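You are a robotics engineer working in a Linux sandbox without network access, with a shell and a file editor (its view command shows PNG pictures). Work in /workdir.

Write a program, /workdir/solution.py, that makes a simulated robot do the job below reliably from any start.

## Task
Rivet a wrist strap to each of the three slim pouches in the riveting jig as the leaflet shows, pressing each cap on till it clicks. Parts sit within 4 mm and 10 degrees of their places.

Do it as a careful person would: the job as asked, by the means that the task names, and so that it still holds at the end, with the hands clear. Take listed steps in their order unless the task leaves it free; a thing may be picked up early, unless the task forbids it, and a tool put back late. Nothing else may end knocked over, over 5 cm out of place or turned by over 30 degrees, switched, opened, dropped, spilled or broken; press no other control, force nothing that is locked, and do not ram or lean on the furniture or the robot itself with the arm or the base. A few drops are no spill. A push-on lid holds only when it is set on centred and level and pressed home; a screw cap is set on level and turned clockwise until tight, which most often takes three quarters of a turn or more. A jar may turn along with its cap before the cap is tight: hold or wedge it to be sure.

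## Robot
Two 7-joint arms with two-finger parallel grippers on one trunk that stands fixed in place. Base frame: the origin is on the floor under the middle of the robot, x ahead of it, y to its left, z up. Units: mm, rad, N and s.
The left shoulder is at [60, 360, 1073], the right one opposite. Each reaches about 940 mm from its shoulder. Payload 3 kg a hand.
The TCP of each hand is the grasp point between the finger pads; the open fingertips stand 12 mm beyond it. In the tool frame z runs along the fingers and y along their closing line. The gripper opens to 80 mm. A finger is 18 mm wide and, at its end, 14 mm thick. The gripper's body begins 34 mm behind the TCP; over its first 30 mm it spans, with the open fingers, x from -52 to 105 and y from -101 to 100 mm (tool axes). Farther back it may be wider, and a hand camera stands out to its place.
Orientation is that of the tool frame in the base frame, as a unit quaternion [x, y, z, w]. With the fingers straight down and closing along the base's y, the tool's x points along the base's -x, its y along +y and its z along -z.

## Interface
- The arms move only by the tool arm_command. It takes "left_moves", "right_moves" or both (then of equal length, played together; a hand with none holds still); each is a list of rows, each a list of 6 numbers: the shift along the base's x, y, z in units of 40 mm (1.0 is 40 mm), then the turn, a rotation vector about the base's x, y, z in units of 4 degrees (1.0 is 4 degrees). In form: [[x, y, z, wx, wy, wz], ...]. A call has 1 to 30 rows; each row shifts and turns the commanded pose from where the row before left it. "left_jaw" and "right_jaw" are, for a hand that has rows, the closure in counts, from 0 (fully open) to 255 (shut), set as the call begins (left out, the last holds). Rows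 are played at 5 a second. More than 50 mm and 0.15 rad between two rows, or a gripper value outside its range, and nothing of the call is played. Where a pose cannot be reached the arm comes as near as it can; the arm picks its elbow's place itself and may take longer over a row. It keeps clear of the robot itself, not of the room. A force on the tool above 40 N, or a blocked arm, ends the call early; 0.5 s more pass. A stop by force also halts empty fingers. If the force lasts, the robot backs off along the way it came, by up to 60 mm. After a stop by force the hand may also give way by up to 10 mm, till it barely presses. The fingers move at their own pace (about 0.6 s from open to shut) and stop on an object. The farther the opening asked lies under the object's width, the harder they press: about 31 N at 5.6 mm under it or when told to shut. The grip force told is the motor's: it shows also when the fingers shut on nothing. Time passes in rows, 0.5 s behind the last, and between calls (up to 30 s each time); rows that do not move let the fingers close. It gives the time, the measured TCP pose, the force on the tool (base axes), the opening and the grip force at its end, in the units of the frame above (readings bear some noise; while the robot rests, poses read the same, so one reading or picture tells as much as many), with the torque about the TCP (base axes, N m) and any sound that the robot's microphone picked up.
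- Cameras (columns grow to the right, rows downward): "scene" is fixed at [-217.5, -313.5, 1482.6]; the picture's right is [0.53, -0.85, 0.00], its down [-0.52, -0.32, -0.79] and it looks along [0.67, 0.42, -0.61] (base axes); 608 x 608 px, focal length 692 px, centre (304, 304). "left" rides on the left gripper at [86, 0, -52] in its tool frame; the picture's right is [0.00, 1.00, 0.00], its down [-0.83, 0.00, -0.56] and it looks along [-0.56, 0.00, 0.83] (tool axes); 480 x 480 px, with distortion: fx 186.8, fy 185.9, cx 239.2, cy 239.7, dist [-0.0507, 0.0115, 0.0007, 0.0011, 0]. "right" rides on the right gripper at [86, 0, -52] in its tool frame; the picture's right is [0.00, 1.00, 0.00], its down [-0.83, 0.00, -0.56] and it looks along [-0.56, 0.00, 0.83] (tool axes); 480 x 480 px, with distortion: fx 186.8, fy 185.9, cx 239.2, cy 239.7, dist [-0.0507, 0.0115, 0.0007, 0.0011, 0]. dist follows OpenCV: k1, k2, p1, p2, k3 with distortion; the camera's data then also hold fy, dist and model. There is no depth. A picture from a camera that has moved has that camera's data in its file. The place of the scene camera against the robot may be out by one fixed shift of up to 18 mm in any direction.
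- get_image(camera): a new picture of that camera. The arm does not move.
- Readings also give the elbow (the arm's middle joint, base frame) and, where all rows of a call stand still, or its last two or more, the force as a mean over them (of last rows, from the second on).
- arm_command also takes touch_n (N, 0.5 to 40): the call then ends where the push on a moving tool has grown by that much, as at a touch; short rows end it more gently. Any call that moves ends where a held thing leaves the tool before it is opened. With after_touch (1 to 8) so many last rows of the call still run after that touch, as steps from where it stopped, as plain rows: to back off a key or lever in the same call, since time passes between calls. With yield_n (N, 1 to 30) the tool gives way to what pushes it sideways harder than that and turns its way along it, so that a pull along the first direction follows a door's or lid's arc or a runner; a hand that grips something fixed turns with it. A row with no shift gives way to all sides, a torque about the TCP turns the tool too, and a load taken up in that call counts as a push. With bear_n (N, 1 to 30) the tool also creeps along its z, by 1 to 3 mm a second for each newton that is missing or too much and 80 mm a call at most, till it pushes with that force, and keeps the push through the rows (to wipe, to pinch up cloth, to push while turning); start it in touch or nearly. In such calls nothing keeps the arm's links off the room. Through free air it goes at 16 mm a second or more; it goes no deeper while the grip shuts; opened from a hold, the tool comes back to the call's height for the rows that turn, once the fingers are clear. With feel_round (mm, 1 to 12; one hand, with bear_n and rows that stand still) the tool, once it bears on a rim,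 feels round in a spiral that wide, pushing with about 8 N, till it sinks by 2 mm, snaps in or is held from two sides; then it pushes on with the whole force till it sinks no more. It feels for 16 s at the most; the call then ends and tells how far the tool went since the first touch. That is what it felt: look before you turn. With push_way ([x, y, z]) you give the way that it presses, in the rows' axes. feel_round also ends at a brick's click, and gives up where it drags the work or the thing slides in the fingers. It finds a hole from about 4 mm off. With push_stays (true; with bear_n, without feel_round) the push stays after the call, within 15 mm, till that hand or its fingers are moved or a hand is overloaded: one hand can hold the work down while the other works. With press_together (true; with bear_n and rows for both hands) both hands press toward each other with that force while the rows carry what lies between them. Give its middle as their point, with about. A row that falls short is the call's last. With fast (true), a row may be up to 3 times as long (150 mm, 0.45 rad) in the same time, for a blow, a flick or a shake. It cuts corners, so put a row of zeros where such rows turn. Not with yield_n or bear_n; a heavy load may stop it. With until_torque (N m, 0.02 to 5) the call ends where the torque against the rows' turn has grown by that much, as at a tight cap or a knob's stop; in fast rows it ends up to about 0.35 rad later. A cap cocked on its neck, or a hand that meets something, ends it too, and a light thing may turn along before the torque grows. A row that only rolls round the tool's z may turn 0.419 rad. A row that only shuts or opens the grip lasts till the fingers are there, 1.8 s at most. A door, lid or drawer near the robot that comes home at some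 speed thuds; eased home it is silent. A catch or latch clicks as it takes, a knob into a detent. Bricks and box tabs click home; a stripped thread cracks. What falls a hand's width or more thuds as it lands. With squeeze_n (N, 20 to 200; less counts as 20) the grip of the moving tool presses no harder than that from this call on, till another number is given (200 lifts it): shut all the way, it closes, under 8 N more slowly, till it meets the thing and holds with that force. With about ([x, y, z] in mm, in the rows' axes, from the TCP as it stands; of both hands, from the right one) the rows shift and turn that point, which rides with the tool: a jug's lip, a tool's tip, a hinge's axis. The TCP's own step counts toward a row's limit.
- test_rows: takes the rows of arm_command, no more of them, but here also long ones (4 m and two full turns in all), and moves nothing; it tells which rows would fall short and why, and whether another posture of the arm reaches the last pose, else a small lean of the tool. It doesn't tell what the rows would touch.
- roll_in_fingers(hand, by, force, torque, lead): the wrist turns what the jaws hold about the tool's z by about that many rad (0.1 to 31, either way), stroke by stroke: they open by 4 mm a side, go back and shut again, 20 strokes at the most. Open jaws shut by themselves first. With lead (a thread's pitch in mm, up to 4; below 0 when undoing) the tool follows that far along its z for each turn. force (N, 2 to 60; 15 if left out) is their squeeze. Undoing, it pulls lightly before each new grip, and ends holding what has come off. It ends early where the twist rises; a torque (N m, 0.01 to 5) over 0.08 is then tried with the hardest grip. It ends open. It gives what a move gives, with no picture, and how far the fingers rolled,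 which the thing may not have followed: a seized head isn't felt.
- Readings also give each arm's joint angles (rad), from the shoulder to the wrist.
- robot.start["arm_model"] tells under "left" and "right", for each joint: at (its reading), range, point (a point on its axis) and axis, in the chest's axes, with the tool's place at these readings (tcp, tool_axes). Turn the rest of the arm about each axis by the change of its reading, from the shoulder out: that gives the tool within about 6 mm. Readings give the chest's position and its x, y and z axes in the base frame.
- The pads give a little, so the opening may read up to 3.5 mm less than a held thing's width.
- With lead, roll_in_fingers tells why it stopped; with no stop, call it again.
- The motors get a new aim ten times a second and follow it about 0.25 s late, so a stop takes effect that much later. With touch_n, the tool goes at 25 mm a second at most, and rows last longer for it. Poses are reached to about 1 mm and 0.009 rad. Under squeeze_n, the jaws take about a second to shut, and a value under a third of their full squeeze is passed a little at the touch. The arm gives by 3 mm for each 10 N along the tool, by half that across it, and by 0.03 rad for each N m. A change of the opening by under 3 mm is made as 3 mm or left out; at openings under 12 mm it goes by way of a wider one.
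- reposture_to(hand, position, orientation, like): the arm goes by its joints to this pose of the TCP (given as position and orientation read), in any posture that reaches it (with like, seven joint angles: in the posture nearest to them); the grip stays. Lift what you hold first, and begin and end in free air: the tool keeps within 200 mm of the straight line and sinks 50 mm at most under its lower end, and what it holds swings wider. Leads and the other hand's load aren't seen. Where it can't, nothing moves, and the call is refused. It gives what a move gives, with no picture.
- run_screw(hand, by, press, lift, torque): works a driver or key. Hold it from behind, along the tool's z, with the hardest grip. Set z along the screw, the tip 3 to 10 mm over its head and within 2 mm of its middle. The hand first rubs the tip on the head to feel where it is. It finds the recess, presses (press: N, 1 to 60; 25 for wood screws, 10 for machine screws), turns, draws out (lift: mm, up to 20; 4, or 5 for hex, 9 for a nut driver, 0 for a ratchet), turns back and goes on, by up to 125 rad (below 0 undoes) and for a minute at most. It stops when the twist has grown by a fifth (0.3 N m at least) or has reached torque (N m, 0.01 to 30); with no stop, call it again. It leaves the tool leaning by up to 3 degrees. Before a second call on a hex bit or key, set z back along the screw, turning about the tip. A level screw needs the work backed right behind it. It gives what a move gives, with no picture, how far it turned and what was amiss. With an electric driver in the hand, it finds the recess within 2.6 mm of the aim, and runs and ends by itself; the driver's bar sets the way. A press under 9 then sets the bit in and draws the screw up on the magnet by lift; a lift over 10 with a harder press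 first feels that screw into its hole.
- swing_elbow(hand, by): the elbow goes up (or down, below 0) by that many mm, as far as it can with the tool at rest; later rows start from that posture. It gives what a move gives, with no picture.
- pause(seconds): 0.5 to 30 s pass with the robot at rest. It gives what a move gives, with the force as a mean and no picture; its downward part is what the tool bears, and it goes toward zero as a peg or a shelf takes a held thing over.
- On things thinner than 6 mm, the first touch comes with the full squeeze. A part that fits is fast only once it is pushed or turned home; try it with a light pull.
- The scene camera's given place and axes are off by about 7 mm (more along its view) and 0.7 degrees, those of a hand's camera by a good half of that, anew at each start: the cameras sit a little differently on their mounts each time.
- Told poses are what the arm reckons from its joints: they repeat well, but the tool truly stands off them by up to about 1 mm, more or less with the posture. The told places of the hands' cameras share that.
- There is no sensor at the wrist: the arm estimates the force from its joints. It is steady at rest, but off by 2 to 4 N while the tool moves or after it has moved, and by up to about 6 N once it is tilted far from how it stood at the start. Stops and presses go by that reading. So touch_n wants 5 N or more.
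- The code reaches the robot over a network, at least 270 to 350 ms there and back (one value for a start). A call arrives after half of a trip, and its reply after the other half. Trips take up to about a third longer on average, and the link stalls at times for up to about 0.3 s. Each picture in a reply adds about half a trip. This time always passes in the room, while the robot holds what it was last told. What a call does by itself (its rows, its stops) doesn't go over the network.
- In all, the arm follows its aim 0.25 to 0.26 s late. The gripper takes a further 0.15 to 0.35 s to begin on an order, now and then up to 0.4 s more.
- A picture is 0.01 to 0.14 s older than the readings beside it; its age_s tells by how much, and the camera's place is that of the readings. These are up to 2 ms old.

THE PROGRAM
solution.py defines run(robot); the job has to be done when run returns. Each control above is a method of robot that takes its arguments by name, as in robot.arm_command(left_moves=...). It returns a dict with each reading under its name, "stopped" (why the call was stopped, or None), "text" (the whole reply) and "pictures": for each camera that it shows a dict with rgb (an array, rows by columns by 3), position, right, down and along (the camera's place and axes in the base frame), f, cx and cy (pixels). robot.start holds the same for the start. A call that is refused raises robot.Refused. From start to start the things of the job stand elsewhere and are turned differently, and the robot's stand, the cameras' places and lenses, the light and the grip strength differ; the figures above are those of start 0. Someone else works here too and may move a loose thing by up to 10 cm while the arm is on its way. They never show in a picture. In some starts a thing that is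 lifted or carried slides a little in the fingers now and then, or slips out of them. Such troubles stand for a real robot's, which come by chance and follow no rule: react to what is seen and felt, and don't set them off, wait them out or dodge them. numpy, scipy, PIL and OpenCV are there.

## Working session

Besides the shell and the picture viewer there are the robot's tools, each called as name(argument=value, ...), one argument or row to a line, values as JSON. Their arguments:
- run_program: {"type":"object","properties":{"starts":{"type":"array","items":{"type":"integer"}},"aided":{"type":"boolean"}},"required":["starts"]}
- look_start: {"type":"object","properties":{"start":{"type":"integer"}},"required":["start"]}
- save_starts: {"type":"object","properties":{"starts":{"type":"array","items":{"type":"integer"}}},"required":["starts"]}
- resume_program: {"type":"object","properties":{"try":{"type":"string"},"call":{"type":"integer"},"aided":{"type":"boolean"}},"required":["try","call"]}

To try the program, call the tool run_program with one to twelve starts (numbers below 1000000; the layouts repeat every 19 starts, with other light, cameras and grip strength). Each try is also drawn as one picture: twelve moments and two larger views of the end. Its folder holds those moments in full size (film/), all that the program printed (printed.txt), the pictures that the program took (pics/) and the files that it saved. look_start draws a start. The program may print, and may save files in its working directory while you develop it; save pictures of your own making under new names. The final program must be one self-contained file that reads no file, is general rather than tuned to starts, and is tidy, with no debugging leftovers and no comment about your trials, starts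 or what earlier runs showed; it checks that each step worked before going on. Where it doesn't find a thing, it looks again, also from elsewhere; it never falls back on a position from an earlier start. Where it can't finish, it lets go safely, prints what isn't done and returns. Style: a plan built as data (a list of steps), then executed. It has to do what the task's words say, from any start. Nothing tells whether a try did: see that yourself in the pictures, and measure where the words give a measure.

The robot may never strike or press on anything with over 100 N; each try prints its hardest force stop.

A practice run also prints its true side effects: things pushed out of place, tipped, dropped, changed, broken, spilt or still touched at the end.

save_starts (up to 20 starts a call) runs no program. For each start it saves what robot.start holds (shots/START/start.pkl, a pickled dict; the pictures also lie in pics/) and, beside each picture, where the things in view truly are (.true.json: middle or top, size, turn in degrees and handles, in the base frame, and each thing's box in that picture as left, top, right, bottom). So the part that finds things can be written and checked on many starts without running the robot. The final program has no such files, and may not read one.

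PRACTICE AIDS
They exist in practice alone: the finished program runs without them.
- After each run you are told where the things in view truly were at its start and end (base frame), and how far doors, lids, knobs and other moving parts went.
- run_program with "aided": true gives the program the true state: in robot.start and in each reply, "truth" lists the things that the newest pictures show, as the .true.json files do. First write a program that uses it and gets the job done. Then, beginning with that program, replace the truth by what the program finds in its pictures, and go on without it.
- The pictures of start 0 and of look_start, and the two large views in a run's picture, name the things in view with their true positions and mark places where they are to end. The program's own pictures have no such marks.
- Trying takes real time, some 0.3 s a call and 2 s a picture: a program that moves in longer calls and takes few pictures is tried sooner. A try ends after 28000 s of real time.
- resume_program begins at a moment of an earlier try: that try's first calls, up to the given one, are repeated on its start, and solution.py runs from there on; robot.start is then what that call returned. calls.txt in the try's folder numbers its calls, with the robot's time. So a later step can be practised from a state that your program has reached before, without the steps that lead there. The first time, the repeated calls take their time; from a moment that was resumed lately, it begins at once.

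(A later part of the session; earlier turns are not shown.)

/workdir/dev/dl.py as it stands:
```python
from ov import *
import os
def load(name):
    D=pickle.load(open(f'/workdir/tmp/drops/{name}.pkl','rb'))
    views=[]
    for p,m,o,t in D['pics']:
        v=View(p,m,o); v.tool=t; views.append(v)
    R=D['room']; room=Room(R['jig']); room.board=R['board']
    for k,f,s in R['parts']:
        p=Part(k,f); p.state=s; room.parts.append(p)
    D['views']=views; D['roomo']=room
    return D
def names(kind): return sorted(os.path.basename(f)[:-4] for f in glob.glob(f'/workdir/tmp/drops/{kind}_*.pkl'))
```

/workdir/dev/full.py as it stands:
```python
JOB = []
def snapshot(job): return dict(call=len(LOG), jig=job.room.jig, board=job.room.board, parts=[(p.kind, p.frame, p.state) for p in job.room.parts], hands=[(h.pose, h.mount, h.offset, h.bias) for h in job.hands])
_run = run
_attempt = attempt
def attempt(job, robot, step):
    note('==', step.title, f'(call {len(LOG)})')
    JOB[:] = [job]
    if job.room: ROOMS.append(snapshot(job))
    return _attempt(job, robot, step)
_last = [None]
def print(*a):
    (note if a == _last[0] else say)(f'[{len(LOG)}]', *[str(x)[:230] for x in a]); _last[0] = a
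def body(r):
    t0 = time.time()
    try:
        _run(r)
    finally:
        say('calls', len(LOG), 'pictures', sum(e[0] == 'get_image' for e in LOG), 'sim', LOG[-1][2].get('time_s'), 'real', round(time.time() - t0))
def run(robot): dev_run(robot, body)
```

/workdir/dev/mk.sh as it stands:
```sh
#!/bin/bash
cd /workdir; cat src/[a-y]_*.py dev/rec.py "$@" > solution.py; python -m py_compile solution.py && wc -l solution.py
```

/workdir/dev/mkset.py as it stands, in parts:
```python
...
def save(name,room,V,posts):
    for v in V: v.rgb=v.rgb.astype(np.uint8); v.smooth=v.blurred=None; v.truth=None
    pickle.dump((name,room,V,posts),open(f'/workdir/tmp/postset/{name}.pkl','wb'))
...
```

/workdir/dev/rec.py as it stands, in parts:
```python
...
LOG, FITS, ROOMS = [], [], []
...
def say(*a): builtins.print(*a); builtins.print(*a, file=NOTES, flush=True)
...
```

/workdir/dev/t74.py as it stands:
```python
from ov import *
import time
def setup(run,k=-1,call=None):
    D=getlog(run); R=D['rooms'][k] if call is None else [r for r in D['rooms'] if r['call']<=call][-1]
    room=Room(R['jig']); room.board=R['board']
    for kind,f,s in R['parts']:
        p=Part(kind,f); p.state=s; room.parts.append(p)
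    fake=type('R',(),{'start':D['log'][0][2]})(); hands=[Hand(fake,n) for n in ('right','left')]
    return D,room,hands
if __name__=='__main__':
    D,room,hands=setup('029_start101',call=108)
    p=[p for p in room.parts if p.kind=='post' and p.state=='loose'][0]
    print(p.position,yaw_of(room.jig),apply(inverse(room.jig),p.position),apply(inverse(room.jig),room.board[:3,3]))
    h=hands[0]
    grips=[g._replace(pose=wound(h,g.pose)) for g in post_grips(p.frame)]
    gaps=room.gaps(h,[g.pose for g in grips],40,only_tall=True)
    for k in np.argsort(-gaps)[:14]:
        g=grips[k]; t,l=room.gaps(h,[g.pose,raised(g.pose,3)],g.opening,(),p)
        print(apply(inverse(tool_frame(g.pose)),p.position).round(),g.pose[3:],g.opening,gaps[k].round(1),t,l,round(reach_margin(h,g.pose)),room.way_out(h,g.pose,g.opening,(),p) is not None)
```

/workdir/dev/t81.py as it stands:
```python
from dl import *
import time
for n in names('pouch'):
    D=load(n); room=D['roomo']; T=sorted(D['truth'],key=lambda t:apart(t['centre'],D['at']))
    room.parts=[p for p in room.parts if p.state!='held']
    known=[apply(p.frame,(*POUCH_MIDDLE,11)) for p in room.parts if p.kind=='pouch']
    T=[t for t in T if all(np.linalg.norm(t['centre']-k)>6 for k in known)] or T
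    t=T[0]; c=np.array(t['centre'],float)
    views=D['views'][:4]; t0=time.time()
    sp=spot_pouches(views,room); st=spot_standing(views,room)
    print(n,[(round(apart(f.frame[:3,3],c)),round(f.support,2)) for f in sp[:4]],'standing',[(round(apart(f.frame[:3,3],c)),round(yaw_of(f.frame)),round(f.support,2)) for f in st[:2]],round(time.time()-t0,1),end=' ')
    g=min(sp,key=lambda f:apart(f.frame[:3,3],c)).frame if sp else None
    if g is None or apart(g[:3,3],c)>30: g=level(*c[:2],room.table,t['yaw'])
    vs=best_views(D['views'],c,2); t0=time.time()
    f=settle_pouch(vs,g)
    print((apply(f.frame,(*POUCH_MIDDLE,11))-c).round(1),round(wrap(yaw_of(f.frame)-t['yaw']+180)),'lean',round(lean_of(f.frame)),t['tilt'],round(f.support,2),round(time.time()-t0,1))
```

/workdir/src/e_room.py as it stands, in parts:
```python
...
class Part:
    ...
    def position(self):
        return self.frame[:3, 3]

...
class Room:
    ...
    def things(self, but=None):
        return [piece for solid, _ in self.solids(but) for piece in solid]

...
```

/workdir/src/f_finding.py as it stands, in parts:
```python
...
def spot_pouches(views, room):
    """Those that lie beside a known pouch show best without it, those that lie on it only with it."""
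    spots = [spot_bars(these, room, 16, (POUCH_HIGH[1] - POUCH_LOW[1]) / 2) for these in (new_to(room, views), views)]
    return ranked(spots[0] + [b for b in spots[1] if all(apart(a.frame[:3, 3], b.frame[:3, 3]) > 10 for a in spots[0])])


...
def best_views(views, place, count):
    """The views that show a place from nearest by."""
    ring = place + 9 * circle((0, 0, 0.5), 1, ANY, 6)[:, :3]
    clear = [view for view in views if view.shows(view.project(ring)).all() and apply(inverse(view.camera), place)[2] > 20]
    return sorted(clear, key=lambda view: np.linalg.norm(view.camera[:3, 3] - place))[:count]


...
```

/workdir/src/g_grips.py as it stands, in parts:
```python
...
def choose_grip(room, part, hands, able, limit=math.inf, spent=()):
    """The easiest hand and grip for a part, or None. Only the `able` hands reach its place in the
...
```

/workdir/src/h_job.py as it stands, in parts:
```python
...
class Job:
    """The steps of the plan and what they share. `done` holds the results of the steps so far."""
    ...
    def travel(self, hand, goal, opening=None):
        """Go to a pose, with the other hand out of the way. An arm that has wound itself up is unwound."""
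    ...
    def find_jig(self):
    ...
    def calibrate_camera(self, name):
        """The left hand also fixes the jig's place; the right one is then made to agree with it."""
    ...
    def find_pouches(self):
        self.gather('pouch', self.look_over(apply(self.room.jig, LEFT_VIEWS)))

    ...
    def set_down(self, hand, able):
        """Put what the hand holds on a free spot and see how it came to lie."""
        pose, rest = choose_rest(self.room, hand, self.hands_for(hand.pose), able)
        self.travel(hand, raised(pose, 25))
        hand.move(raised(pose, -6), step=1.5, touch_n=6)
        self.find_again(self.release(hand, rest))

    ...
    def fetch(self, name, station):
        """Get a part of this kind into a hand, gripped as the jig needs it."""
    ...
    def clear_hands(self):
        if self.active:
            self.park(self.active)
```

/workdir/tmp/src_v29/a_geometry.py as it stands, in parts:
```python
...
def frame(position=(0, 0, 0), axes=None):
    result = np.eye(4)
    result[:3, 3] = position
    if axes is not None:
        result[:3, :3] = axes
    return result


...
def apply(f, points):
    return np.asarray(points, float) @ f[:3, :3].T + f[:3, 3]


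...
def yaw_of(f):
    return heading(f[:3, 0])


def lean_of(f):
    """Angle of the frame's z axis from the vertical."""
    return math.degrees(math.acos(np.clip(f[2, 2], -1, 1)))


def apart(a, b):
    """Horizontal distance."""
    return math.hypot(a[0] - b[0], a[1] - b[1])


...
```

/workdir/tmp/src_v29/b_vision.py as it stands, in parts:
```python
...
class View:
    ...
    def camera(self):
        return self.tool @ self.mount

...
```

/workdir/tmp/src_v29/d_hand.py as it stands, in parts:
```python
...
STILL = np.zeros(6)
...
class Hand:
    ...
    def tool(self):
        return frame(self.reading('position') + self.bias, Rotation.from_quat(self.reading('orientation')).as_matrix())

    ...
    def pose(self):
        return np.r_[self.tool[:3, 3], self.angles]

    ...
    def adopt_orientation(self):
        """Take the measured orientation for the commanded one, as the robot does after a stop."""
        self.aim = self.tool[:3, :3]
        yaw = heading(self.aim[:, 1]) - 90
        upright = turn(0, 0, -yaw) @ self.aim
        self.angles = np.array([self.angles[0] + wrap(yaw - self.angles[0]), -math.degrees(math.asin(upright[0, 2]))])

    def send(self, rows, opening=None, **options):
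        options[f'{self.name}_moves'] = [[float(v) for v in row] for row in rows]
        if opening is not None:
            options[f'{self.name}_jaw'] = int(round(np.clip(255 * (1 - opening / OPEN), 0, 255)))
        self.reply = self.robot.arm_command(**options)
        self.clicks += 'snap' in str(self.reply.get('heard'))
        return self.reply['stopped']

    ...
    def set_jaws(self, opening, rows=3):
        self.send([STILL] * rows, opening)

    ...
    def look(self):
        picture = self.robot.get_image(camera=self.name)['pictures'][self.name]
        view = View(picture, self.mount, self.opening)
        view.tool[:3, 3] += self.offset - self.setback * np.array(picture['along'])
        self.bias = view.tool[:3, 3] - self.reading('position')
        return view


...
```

```bash
cd /workdir/dev; cat ov.py; cat rec.py; cat t76.py; cat nt.sh; timeout 500 python t81.py
```

```text
from lib import *
import sys,glob
def getlog(run):
    return pickle.load(open(sorted(glob.glob(f'/workdir/runs/{run}*/log.pkl'))[0],'rb'))
def getview(D,i,mount,opening,tool=None):
    P=D['log'][i][2]['pictures']; v=View(list(P.values())[0],mount,opening); v.index=i
    if tool is not None: v.tool=tool
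    return v
def fitpics(D,ks,size=310,gain=1.5,first=False):
    ims=[];lab=[]
    for k in ks:
        f=D['fits'][k]
        for n,(i,m,o) in enumerate(f['views'][:1 if first else 9]):
            v=getview(D,i,m,o,f['tools'][n]); placed=inverse(v.camera)@f['frame']
            out=globals()[f['shape']](inverse(placed)[:3,3]) if n else f['outline']
            ims.append(overlay(v,[(out,placed)],None,size,gain)); lab.append(f"{k} {f['shape']} pic{i} {f['support']:.2f}")
    return ims,lab
if __name__=='__main__':
    D=getlog(sys.argv[1]); ks=[int(a) for a in sys.argv[2:]] or range(len(D['fits']))
    ims,lab=fitpics(D,ks); sheet(ims,5,'a.png',lab)


# ======== development only
import pickle, time, traceback
np.set_printoptions(precision=2, suppress=True, linewidth=220)
LOG, FITS, ROOMS = [], [], []
import builtins
NOTES = open('notes.txt', 'w')
def say(*a): builtins.print(*a); builtins.print(*a, file=NOTES, flush=True)
def note(*a): builtins.print(*a, file=NOTES, flush=True)
class Abort(Exception): pass
LIMIT = 950
class Recorder:
    def __init__(self, robot):
        self._r = robot; self.start = robot.start; self.Refused = robot.Refused
        self.truth = robot.start.get('truth'); LOG.append(('start', {}, dict(robot.start))); self.verbose = True
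    def __getattr__(self, name):
        def call(**kw):
            if len(LOG) > LIMIT: raise Abort('too many calls')
            rep = getattr(self._r, name)(**kw)
            LOG.append((name, kw, dict(rep)))
            if rep.get('truth'): self.truth = rep['truth']
            if name == 'get_image':
                for p in rep['pictures'].values(): p['index'] = len(LOG) - 1
            elif name != 'test_rows' and (self.verbose or rep.get('stopped')):
                h = kw.get('hand') or ('right' if 'right_moves' in kw else 'left')
                extra = {k: v for k, v in rep.items() if not k.startswith(('left', 'right', 'chest')) and k not in ('time_s', 'text', 'pictures', 'stopped', 'truth')}
                opts = {k: v for k, v in kw.items() if 'moves' not in k}
                note(f'  #{len(LOG)-1} t={rep["time_s"]} {h[0]}', rep[h + '_position'], 'F', rep[h + '_force'], 'w', rep[h + '_gripper_width'], opts or '', (rep['stopped'] or '')[:150], {k[:25]: str(v)[:200] for k, v in extra.items() if not k.startswith('stop')} or '')
            return rep
        return call
    def things(self, word):
        return [t for t in self.truth if word in t['name'] and 'size' in t]
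_View_init = View.__init__
def _init(self, picture, mount, opening):
    _View_init(self, picture, mount, opening); self.index = picture.get('index', 0)
View.__init__ = _init
_locate = locate
def locate(views, shape, guess, spread, *a, **k):
    f = _locate(views, shape, guess, spread, *a, **k)
    FITS.append(dict(views=[(v.index, v.mount, v.opening) for v in views], shape=shape.__name__, outline=shape(apply(inverse(f.frame), views[0].camera[:3, 3])), tools=[v.tool for v in views], guess=guess, spread=spread, a=a, k=k, frame=f.frame, support=f.support))
    note(f'  fit{len(FITS)-1} {shape.__name__} pics {[v.index for v in views]} at', f.frame[:3, 3], f'yaw {yaw_of(f.frame):.1f} lean {lean_of(f.frame):.1f} moved', f.frame[:3, 3] - guess[:3, 3], f'support {f.support:.2f}')
    return f
def dev_run(robot, body):
    rec = Recorder(robot)
    try:
        body(rec)
    except Exception:
        say(traceback.format_exc())
    finally:
        pickle.dump(dict(log=LOG, fits=FITS, rooms=ROOMS), open('log.pkl', 'wb'))
from t74 import *
D,room,hands=setup('029_start108',call=222); h=hands[0]
p=[p for p in room.parts if p.kind=='tab' and p.state=='loose'][0]
print(apply(inverse(room.board),p.position),yaw_of(inverse(room.board)@p.frame))
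for g in tab_grips(p.frame):
    g=g._replace(pose=wound(h,g.pose))
    t,l=room.gaps(h,[g.pose,raised(g.pose,3)],g.opening,(),p)
    S=placed(tool_frame(raised(g.pose,3)),hand_solid(g.opening))
    worst=min((float(separation(m[None,None],hf[None],[t])[0]),i,k) for i,(m,hf) in enumerate(S) for k,t in enumerate(room.things(p)))
    print(apply(inverse(p.frame),g.pose[:3]).round(),g.pose[3].round(),g.opening,t.round(),l.round(1),round(reach_margin(h,g.pose)),np.round(worst,1),apply(inverse(room.board),room.things(p)[worst[2]][0][:3,3]).round())
#!/bin/bash
# nt.sh RUN from to : notes between two calls
awk -v a=$2 -v b=$3 '/^  #[0-9]+ /{n=substr($1,2)+0} n>=a && n<=b' /workdir/runs/$1*/notes.txt | sed -e 's/Grip(pose=array//; s/  */ /g' | cut -c1-${4:-200}
pouch_76_174 [(1, 0.83), (371, 0.52), (47, 0.48), (46, 0.46)] standing [(2, 74, 0.68)] 1.4 [0.  0.  0.7] 0 lean 180 180 0.81 1.4
pouch_81_177 [(1, 0.86), (310, 0.73), (216, 0.71), (47, 0.5)] standing [(8, 66, 0.75)] 1.1 [-0.4 -0.2  1.1] 1 lean 1 0 0.94 1.2
pouch_82_195 [(195, 0.68), (1, 0.66), (95, 0.64)] standing [(6, 10, 0.59)] 1.0 [ 0.3  0.1 -0. ] 0 lean 0 0 0.71 1.5
pouch_83_124 [(3, 0.86), (251, 0.76), (91, 0.72), (206, 0.5)] standing [(5, -6, 0.72), (221, -82, 0.51)] 1.0 [-0.1 -0.7 -1.5] 1 lean 2 0 0.81 1.4
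pouch_83_143 [(2, 0.87), (113, 0.82), (198, 0.71), (45, 0.5)] standing [(4, -14, 0.74)] 1.3 [ 0.6 -0.6  0.5] 0 lean 0 0 0.82 1.5
pouch_84_113 [(233, 0.85), (2, 0.74), (384, 0.58), (212, 0.51)] standing [(6, -10, 0.63)] 1.0 [ 1.1 -1.1  0.3] 0 lean 1 0 0.94 1.1
pouch_84_162 [(282, 0.84), (2, 0.83), (128, 0.74), (304, 0.5)] standing [(2, -50, 0.72), (125, 18, 0.63)] 1.1 [ 0.6 -0.1  1.7] 1 lean 6 5 0.87 1.0
pouch_85_207 [(3, 0.85), (178, 0.84), (202, 0.77), (43, 0.49)] standing [(7, 46, 0.74)] 1.0 [ 0.  -0.1  2.1] 1 lean 1 0 0.9 0.9
pouch_85_240 [(2, 0.85), (277, 0.79), (184, 0.78), (276, 0.48)] standing [(4, -74, 0.77)] 1.1 [ 0.5 -0.7  0.9] 0 lean 0 0 0.95 1.3
pouch_86_180 [(4, 0.81), (208, 0.71), (111, 0.7), (75, 0.49)] standing [(9, 62, 0.71)] 1.2 [-0.1 -1.   1.6] 1 lean 1 0 0.77 1.2
pouch_88_118 [(380, 0.76), (347, 0.47)] standing [] 0.8 [-12.  -12.  -31.8] -180 lean 0 0 nan 0.0
pouch_88_201 [(2, 0.59), (196, 0.58), (114, 0.51)] standing [(9, 10, 0.5), (119, -26, 0.49)] 1.1 [-0.4  0.4 -2.2] 0 lean 2 0 0.82 1.2
pouch_89_160 [(110, 0.85), (3, 0.84), (278, 0.81), (118, 0.49)] standing [(6, 30, 0.7)] 1.1 [ 0.3 -0.  -0.3] 0 lean 3 0 0.8 1.0
pouch_89_210 [(301, 0.8), (1, 0.79), (76, 0.64), (297, 0.45)] standing [(9, -2, 0.68)] 1.2 [ 0.6 -0.9  0.2] 0 lean 1 1 0.88 1.0
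pouch_91_188 [(288, 0.8), (86, 0.75), (2, 0.73), (287, 0.47)] standing [(5, -14, 0.6)] 1.2 [-0.3 -0.1 -1.6] 0 lean 2 0 0.85 1.1
pouch_91_268 [(1, 0.84), (49, 0.49), (112, 0.46), (44, 0.45)] standing [(15, -6, 0.8), (59, 2, 0.47)] 1.2 [0.2 0.1 1.4] 1 lean 1 0 0.9 1.0
pouch_92_152 [(1, 0.87), (142, 0.85), (290, 0.81), (154, 0.5)] standing [(7, 2, 0.71)] 1.1 [-13.5  -4.1  -6. ] -2 lean 170 0 0.14 1.1
pouch_92_256 [(2, 0.83), (276, 0.81), (84, 0.79), (259, 0.5)] standing [(8, 2, 0.73)] 1.6 [-0.4 -0.  -1.7] 0 lean 1 0 0.94 1.0
pouch_92_276 [(249, 0.8), (336, 0.51), (244, 0.48)] standing [(16, -82, 0.8), (29, -86, 0.55)] 1.1 [ -3.5   4.9 -28.8] -179 lean 2 90 0.31 1.5
numpy/_core/fromnumeric.py:3860: RuntimeWarning: Mean of empty slice.
  return _methods._mean(a, axis=axis, dtype=dtype,
numpy/_core/_methods.py:144: RuntimeWarning: invalid value encountered in scalar divide
  ret = ret.dtype.type(ret / rcount)
```

```bash
cd /workdir/dev; cat > t82.py <<'E'
from dl import *
D=load('pouch_92_152'); room=D['roomo']; T=sorted(D['truth'],key=lambda t:apart(t['centre'],D['at']))
print([(t['centre'],t['yaw'],t['tilt']) for t in T]); print([(p.kind,p.state,p.position.round()) for p in room.parts if p.kind=='pouch'])
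for v in D['views']: print(v.camera[:3,3].round())
ims=[cv2.resize(np.clip(v.rgb,0,255).astype(np.uint8),(320,320)) for v in D['views'][:8]]
from PIL import Image
rows=[np.hstack((ims+[np.zeros_like(ims[0])]*8)[i:i+4]) for i in (0,4)]
Image.fromarray(np.vstack(rows)).save('/workdir/tmp/a.png')
room.parts=[p for p in room.parts if p.state!='held']
sp=spot_pouches(D['views'][:4],room)
for f in sp: print(f.frame[:3,3].round(),round(yaw_of(f.frame)),f.support)
c=sp[0].frame[:3,3]
print([v.camera[:3,3].round() for v in best_views(D['views'],c,2)])
E
python t82.py
```

```text
[([441.0, 396.0, 751.0], -178.0, 0), ([491.0, 532.0, 751.0], 168.0, 0), ([532.0, 678.0, 751.0], 19.0, 0)]
[('pouch', 'held', array([339., 435., 740.])), ('pouch', 'loose', array([427., 533., 740.])), ('pouch', 'loose', array([587., 709., 740.]))]
[359. 427. 995.]
[358. 307. 993.]
[459. 308. 994.]
[458. 428. 994.]
[376. 394. 884.]
[439. 331. 884.]
[468. 521. 884.]
[533. 457. 884.]
[421. 395. 883.]
[485. 332. 884.]
[440. 395. 740.] 2 0.8654853105545044
[487. 530. 740.] -10 0.845192551612854
[527. 673. 740.] 18 0.8074521422386169
[532. 520. 740.] -10 0.5027599334716797
[485. 395. 740.] 2 0.5010817050933838
[395. 393. 740.] 2 0.4957559108734131
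[482. 658. 740.] 18 0.48019900918006897
[442. 538. 740.] -10 0.468392938375473
[570. 688. 740.] 18 0.4638001322746277
[array([421., 395., 883.]), array([439., 331., 884.])]
```

View /workdir/tmp/a.png

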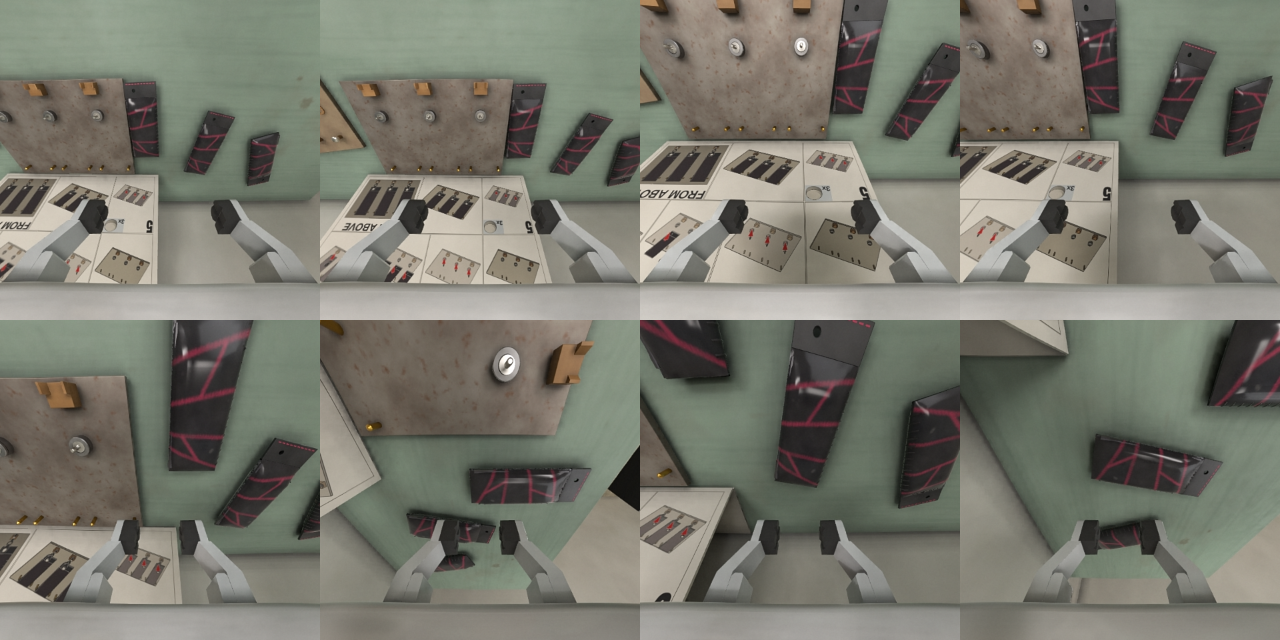

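```bash
cd /workdir/dev; cat > t83.py <<'E'
from t74 import *
for run,call,kind in (('029_start101',108,'post'),('029_start108',222,'tab')):
    D,room,hands=setup(run,call=call)
    for p in [p for p in room.parts if p.kind==kind and p.state=='loose']:
        for limit in (5,15,math.inf):
            t0=time.time(); c=choose_grip(room,p,hands,hands,limit)
            print(run,p.position.round(),limit,c and (c[0].name,c[1].pose.round(),c[1][1:]),round(time.time()-t0,1))
            if c: break
E
python t83.py; cat t79.py | head -40; ls ../runs | wc -l; du -sh ../runs; df -h /workdir | tail -1
```

```text
029_start101 [707. -77. 740.] 5 None 0.1
029_start101 [707. -77. 740.] 15 None 0.4
029_start101 [707. -77. 740.] inf ('right', array([ 690., -107.,  756.,  -20.,   -3.]), (80.0, 3.4, 1)) 0.5
029_start108 [ 512. -203.  749.] 5 None 0.0
029_start108 [ 512. -203.  749.] 15 ('right', array([ 517., -202.,  762.,    8.,    0.]), (31.8, 20.8, 1)) 0.1
from dl import *
def gleam(view,lo=0.15,hi=0.55,d=5):
    white=cv2.GaussianBlur(view.rgb.min(-1),(0,0),1.0)
    glint=np.log(white+4)-np.log(np.maximum(cv2.medianBlur(white.astype(np.uint8),21),np.median(white[view.hidden==0]))+4.0)
    return soft(cv2.dilate(glint,np.ones((d,d),np.uint8)),lo,hi)
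F={'old':lambda v:shine(v)+lightness(v),
 'g5':lambda v:gleam(v),'g9':lambda v:gleam(v,d=9),'g7+':lambda v:0.5*(shine(v)+lightness(v))+gleam(v,d=7),'g7s':lambda v:0.5*shine(v)+1.5*gleam(v,0.05,0.5,d=7)}
for n in names('cap'):
    D=load(n); t=sorted(D['truth'],key=lambda t:apart(t['centre'],D['at']))[0]; c=np.array(t['centre'],float)
    room=D['roomo']; room.parts=[p for p in room.parts if p.state!='held']
    row=[]
    for k,f in F.items():
        S=spot_steel(D['views'][:4],room,f)
        r=[i for i,s in enumerate(S) if apart(s.frame[:3,3],c)<8]
        o=[s.support for i,s in enumerate(S) if i not in r]
        row.append(f"{k}: #{r[0]} {S[r[0]].support:.2f}/{max(o,default=0):.2f} n{len(S)}" if r else f'{k}: none')
    print(n,' | '.join(row))
92
8.5G	../runs
/dev/vda        252G   11G   71G  14% /
```

```bash
cd /workdir; cat src/b_vision.py
```

```text
# ---------------------------------------------------------------- pictures

NOMINAL_MOUNT = frame((86.3, 0, -52.0), turn(0, -34.2, 0) @ turn(0, 0, 90))
FINGERTIP = 12.0
FINGER_HULLS = (
    [(x, y, z) for y in (-0.3, 14.6) for x, z in ((9.3, 9.9), (4, 12.3), (-6, 12.3), (-9.3, 8), (-9.3, -6), (9.3, -6))],
    [(x, y, z) for x in (-10.5, 10.5) for y, z in ((7.5, -5), (17, -5), (14, -40), (34, -28))],
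)
HAND_BODY = (11.0, 0.0, -34.0)
BLUR = 1.1


class View:
    """A hand camera's picture. `mount` is the camera's frame in the tool's."""

    def __init__(self, picture, mount, opening):
        u, _, vt = np.linalg.svd(np.stack([picture['right'], picture['down'], picture['along']], 1))
        self.tool = frame(picture['position'], u @ vt) @ inverse(NOMINAL_MOUNT)
        self.mount = mount
        self.opening = opening
        self.focal = np.array([picture['f'], picture.get('fy', picture['f'])], float)
        self.centre = np.array([picture['cx'], picture['cy']], float)
        self.dist = [float(d) for d in picture.get('dist', np.zeros(5))]
        self.rgb = np.asarray(picture['rgb'], np.float32)
        self.smooth, self.blurred = (cv2.GaussianBlur(self.rgb, (0, 0), blur) for blur in (0.7, BLUR))
        self.hidden = self.gripper_mask()

    @property
    def camera(self):
        return self.tool @ self.mount

    def pixels(self, points):
        """Where points in the camera's frame show."""
        depth = np.maximum(points[..., 2], 1.0)
        x, y = np.clip(points[..., 0] / depth, -3, 3), np.clip(points[..., 1] / depth, -3, 3)
        k1, k2, p1, p2, k3 = self.dist
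        r = x * x + y * y
        gain = 1 + r * (k1 + r * (k2 + r * k3))
        bent = np.stack([x * gain + 2 * p1 * x * y + p2 * (r + 2 * x * x),
                         y * gain + 2 * p2 * x * y + p1 * (r + 2 * y * y)], -1)
        return bent * self.focal + self.centre

    def project(self, points):
        return self.pixels(apply(inverse(self.camera), points))

    def cover(self, hulls):
        """Mask of the pixels that these convex things take up."""
        mask = np.zeros(self.rgb.shape[:2], np.uint8)
        for hull in hulls:
            seen = apply(inverse(self.camera), hull)
            if (np.hypot(seen[:, 0], seen[:, 1]) < 2.5 * seen[:, 2]).all():
                cv2.fillConvexPoly(mask, cv2.convexHull(np.round(self.pixels(seen) * 8).astype(np.int32)), 1, shift=3)
        return cv2.dilate(mask, np.ones((3, 3), np.uint8))

    def gripper_mask(self):
        mask = self.cover(apply(self.tool, (np.array(hull) + (0, self.opening / 2, 0)) * (1, side, 1))
                          for hull in FINGER_HULLS for side in (1, -1))
        mask[int(self.project(apply(self.tool, HAND_BODY))[1]) - 7:] = 1
        return mask

    def without(self, solid):
        """The same view with the boxes of a solid left out of it."""
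        view = copy.copy(self)
        view.hidden = self.hidden | self.cover(apply(middle, corners(-half, half)) for middle, half in solid)
        return view

    def shows(self, uv, past_gripper=True):
        rows, columns = self.hidden.shape
        inside = (uv[..., 0] > 3) & (uv[..., 0] < columns - 4) & (uv[..., 1] > 3) & (uv[..., 1] < rows - 4)
        if not past_gripper:
            return inside
        u = np.clip(np.round(uv[..., 0]), 0, columns - 1).astype(int)
        v = np.clip(np.round(uv[..., 1]), 0, rows - 1).astype(int)
        return inside & (self.hidden[v, u] == 0)


def sample(image, uv, method=cv2.INTER_LINEAR):
    uv = uv.astype(np.float32)
    return cv2.remap(image, uv[..., 0], uv[..., 1], method, borderMode=cv2.BORDER_REPLICATE)


# ---------------------------------------------------------------- outlines
# An outline is an array with a row for each point on a thing's edges: the
# point, the edge's direction and the kind of step in colour. Seen from the
# camera, the thing lies to the left of the direction.

DARKER, ANY, BRIGHTER = -1, 0, 1


def line(a, b, kind, step=1.5):
    a, b = np.array(a, float), np.array(b, float)
    count = max(1, int(round(np.linalg.norm(b - a) / step)))
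    points = a + (np.arange(count)[:, None] + 0.5) / count * (b - a)
    return np.c_[points, np.tile(unit(b - a), (count, 1)), np.full(count, kind)]


def polyline(points, z, kind, step=1.5):
    return np.vstack([line((*a, z), (*b, z), kind, step) for a, b in zip(points, points[1:])])


def circle(centre, radius, kind, count=32):
    angle = (np.arange(count) + 0.5) * 2 * np.pi / count
    out = np.c_[np.cos(angle), np.sin(angle), np.zeros(count)]
    return np.c_[np.array(centre) + radius * out, -out[:, 1], out[:, 0], out[:, 2], np.full(count, kind)]


def facing(outline, eye):
    """For level edges: the cosine between the way out of the thing and the way to the eye."""
    out = np.c_[outline[:, 4], -outline[:, 3], np.zeros(len(outline))]
    return (out * unit(eye - outline[:, :3])).sum(1)


def mirrored(outline):
    return np.vstack([outline, outline * (1, -1, 1, -1, 1, -1, 1)])


def finger_outline(opening):
    one = np.vstack([
        line((9, 9.45, -4.5), (9, 9.45, 7.5), DARKER, 0.8),
        line((9, 14.3, -4.5), (9, 14.3, 7.0), BRIGHTER, 1.2),
        line((9, 8.0, 9.7), (9, 2.0, 9.7), DARKER, 0.6),
        line((-7, 8.0, -6.05), (7, 8.0, -6.05), DARKER, 1.2),
        line((-9, 1.2, -5.5), (-9, 7.0, -5.5), DARKER, 0.6),
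    ])
    one[:, 1] += opening / 2
    return mirrored(one)


# ---------------------------------------------------------------- fitting

Sight = namedtuple('Sight', 'view shape place past_gripper', defaults=(True,))
Sight.__doc__ = """One thing in one picture. place(x) gives the thing's frame in the camera's
for the unknowns x; shape(eye) gives its outline as seen from a point in its own frame."""
Fit = namedtuple('Fit', 'x support')


def trace(view, outline, placed):
    """Pixels of the outline and their outward normals, for one frame or a stack of frames."""
    axes = np.swapaxes(placed[..., :3, :3], -1, -2)
    points = outline[:, :3] @ axes + placed[..., None, :3, 3]
    uv = view.pixels(points)
    along = unit(view.pixels(points + 0.2 * outline[:, 3:6] @ axes) - uv)
    return uv, np.stack([-along[..., 1], along[..., 0]], -1)


def contrast(inside, outside, kind):
    """Strength of the step between two colours, against their brightness."""
    step = inside - outside
    light = step.mean(-1)
    tint = np.linalg.norm(step - light[..., None], axis=-1)
    return np.where(kind == ANY, np.hypot(light, 1.5 * tint), light * kind)


def find_edges(view, uv, normals, kind, reach):
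    """For each point the offset along its normal to the best edge, and the edge's strength."""
    offsets = span(-reach - 0.75, reach + 0.75, 0.25)
    profile = sample(view.smooth, uv[:, None] + offsets[:, None] * normals[:, None], cv2.INTER_CUBIC)
    steps = contrast(profile[:, :-4], profile[:, 4:], kind[:, None])
    offsets = offsets[2:-2]
    middle = steps[:, 1:-1]
    peaks = np.where((middle >= steps[:, :-2]) & (middle >= steps[:, 2:]), middle, 0)
    best = (peaks * np.exp(-0.7 * (offsets[1:-1] / reach) ** 2)).argmax(1)
    rows = np.arange(len(uv))
    a, b, c = (steps[rows, best + k] for k in range(3))
    fine = np.clip(0.5 * (a - c) / np.minimum(a - 2 * b + c, -1e-6), -1, 1)
    strength = np.maximum(peaks[rows, best], 0) / (profile.mean((1, 2)) + 20)
    return offsets[best + 1] + 0.25 * fine, strength


def fit(sights, start, spread, reaches=(4, 3, 2, 1.5, 1.5)):
    """Move the unknowns till the outlines lie on the pictures' edges. `spread` is how far each
    may be off its start. Also gives for each sight the share of its outline that met an edge."""
    start, spread = np.array(start, float), np.array(spread, float)
    x = start.copy()
    support = []
    for reach in reaches:
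        found = []
        for sight in sights:
            placed = sight.place(x)
            outline = sight.shape(inverse(placed)[:3, 3])
            uv, normals = trace(sight.view, outline, placed)
            keep = sight.view.shows(uv, sight.past_gripper)
            if keep.sum() < 6:
                found.append(None)
                continue
            outline, uv, normals = outline[keep], uv[keep], normals[keep]
            offset, strength = find_edges(sight.view, uv, normals, outline[:, 6], reach)
            found.append((outline[:, :3], uv + offset[:, None] * normals, normals, np.clip(strength / 0.05, 0, 1) ** 2,
                          max(keep.sum(), 0.35 * len(keep))))
        live = [(sight, f) for sight, f in zip(sights, found) if f]
        if not live:
            return Fit(x, [0.0] * len(sights))

        def misses(values):
            return [((s.view.pixels(apply(s.place(values), f[0])) - f[1]) * f[2]).sum(1) for s, f in live]

        miss = np.concatenate(misses(x))
        slope = np.stack([np.concatenate(misses(x + 0.02 * e)) - miss for e in np.eye(len(x))], 1) / 0.02
        trust = np.concatenate([f[3] for _, f in live])
        change = np.zeros(len(x))
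        for scale in (reach / 2, reach / 3, reach / 4, reach / 4):
            weight = trust / (1 + ((miss + slope @ change) / scale) ** 2) / 0.5 ** 2
            change = -np.linalg.solve(slope.T @ (weight[:, None] * slope) + np.diag(spread ** -2),
                                      slope.T @ (weight * miss) + (x - start) / spread ** 2)
        x = x + change
        shares = iter(float(f[3] @ (np.abs(m) < 0.7) / f[4]) for m, (_, f) in zip(misses(x), live))
        support = [next(shares) if f else 0.0 for f in found]
    return Fit(x, support)


def scores(view, outline, placed, past_gripper=True):
    """How well the outline lies on edges, from 0 to 1, for each of a stack of frames."""
    result = []
    for first in range(0, len(placed), 2000):
        uv, normals = trace(view, outline, placed[first:first + 2000])
        inside, outside = sample(view.blurred, uv - BLUR * normals), sample(view.blurred, uv + BLUR * normals)
        step = contrast(inside, outside, outline[:, 6]) / ((inside + outside).mean(-1) / 2 + 20)
        seen = view.shows(uv, past_gripper)
        result.append((np.tanh(step / 0.12) * seen).sum(1) / np.maximum(seen.sum(1), 0.5 * len(outline)))
    return np.concatenate(result)


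def shifted(base, shifts):
    """A stack of frames: `base` moved by each shift along the outer axes."""
    stack = np.tile(base, (len(shifts), 1, 1))
    stack[:, :3, 3] += shifts
    return stack


def grid(*ranges):
    return np.array(list(itertools.product(*ranges)), float)


def locate_fingers(view):
    """The camera's frame in the tool's, from the fingers in one picture."""
    outline = finger_outline(view.opening)
    shifts = grid(span(-9.1, 9.1, 0.7), span(-9.1, 9.1, 0.7), span(-13, 19, 1.0))
    placed = shifted(inverse(NOMINAL_MOUNT), -shifts)
    shift = shifts[scores(view, outline, placed, past_gripper=False).argmax()]
    sight = Sight(view, lambda eye: outline, lambda x: inverse(NOMINAL_MOUNT @ nudge(x)), False)
    return fit([sight], (*shift, 0, 0, 0), (3, 3, 3, 0.3, 0.3, 0.3), (2.5, 2, 1.5, 1.5))


Found = namedtuple('Found', 'frame support')
FIXED = 1e-3
FLAT = (1.5, 1.5, FIXED, FIXED, FIXED, FIXED)
FLAT_TURNING = (1.5, 1.5, FIXED, FIXED, FIXED, 3)


def best_shift(views, shape, guess, shifts):
    """The guess moved by that shift which lays its outline best on the pictures' edges."""
    stack = shifted(guess, shifts)
    total = np.mean([scores(view, shape(apply(inverse(guess), view.camera[:3, 3])), inverse(view.camera) @ stack) for view in views], 0)
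    return Found(stack[total.argmax()], float(total.max()))


def locate(views, shape, guess, spread, search=0.0, reaches=(3, 2, 1.5, 1.5)):
    """A thing's frame from its outline, starting at a guess that may be `search` off sideways.
    `spread` says how freely it shifts along and turns about its own axes."""
    if search:
        steps = span(-search, search, 0.75)
        guess = best_shift(views, shape, guess, grid(steps, steps, [0])).frame
    sights = [Sight(view, shape, lambda x, seen=inverse(view.camera) @ guess: seen @ nudge(x)) for view in views]
    result = fit(sights, np.zeros(6), spread, reaches)
    return Found(guess @ nudge(result.x), float(np.mean(result.support)))


def ranked(candidates):
    return sorted(candidates, key=lambda found: -found.support)
```

```bash
cd /workdir; cat > dev/tumble.py <<'E'
# development only: throws a pouch onto its edge or face, then fetches it again
import zlib
def body(r):
    job = Job(r); JOB[:] = [job]
    rng = np.random.default_rng(zlib.crc32(np.asarray(r.start['pictures']['scene']['rgb']).tobytes()))
    job.find_jig(); job.calibrate_camera('left'); job.find_pouches()
    show = lambda: [(t['centre'], t['yaw'], t['tilt']) for t in r.things('pouch')]
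    for cycle in range(4):
        hand = None
        for _ in range(3):
            ROOMS.append(snapshot(job))
            try:
                hand = job.fetch('pouch', 2); break
            except Trouble as t:
                say(f'[{len(LOG)}] trouble', t)
        say(f'[{len(LOG)}] cycle', cycle, 'fetched', bool(hand), 'known', [(p.state, round(lean_of(p.frame)), p.doubted) for p in job.room.parts])
        if not hand or cycle == 3: break
        job.travel(hand, np.r_[apply(job.room.jig, (rng.uniform(-110, -60), rng.uniform(215, 330), 125)), rng.uniform(-25, 25), 0])
        angle = rng.choice([84, 90, 104]) * (1 if hand.pose[1] > 380 else -1)
        axis = -hand.tool[:3, 0]
        rows = np.array([(0, 0, 0, *(axis * angle / 4 / 13))] * 13)
        part = hand.part; hand.part = None
        hand.send(rows); hand.send([STILL] * 4, 80); hand.send(-rows, 40); hand.set_jaws(0); hand.adopt_orientation()
        hand.part = part
        hand.look()
        say(f'[{len(LOG)}] thrown', angle, show())
    if hand: job.set_down(hand, job.hands)
    job.clear_hands()
E
dev/mk.sh dev/full.py dev/tumble.py
```

```text
2093 solution.py
```

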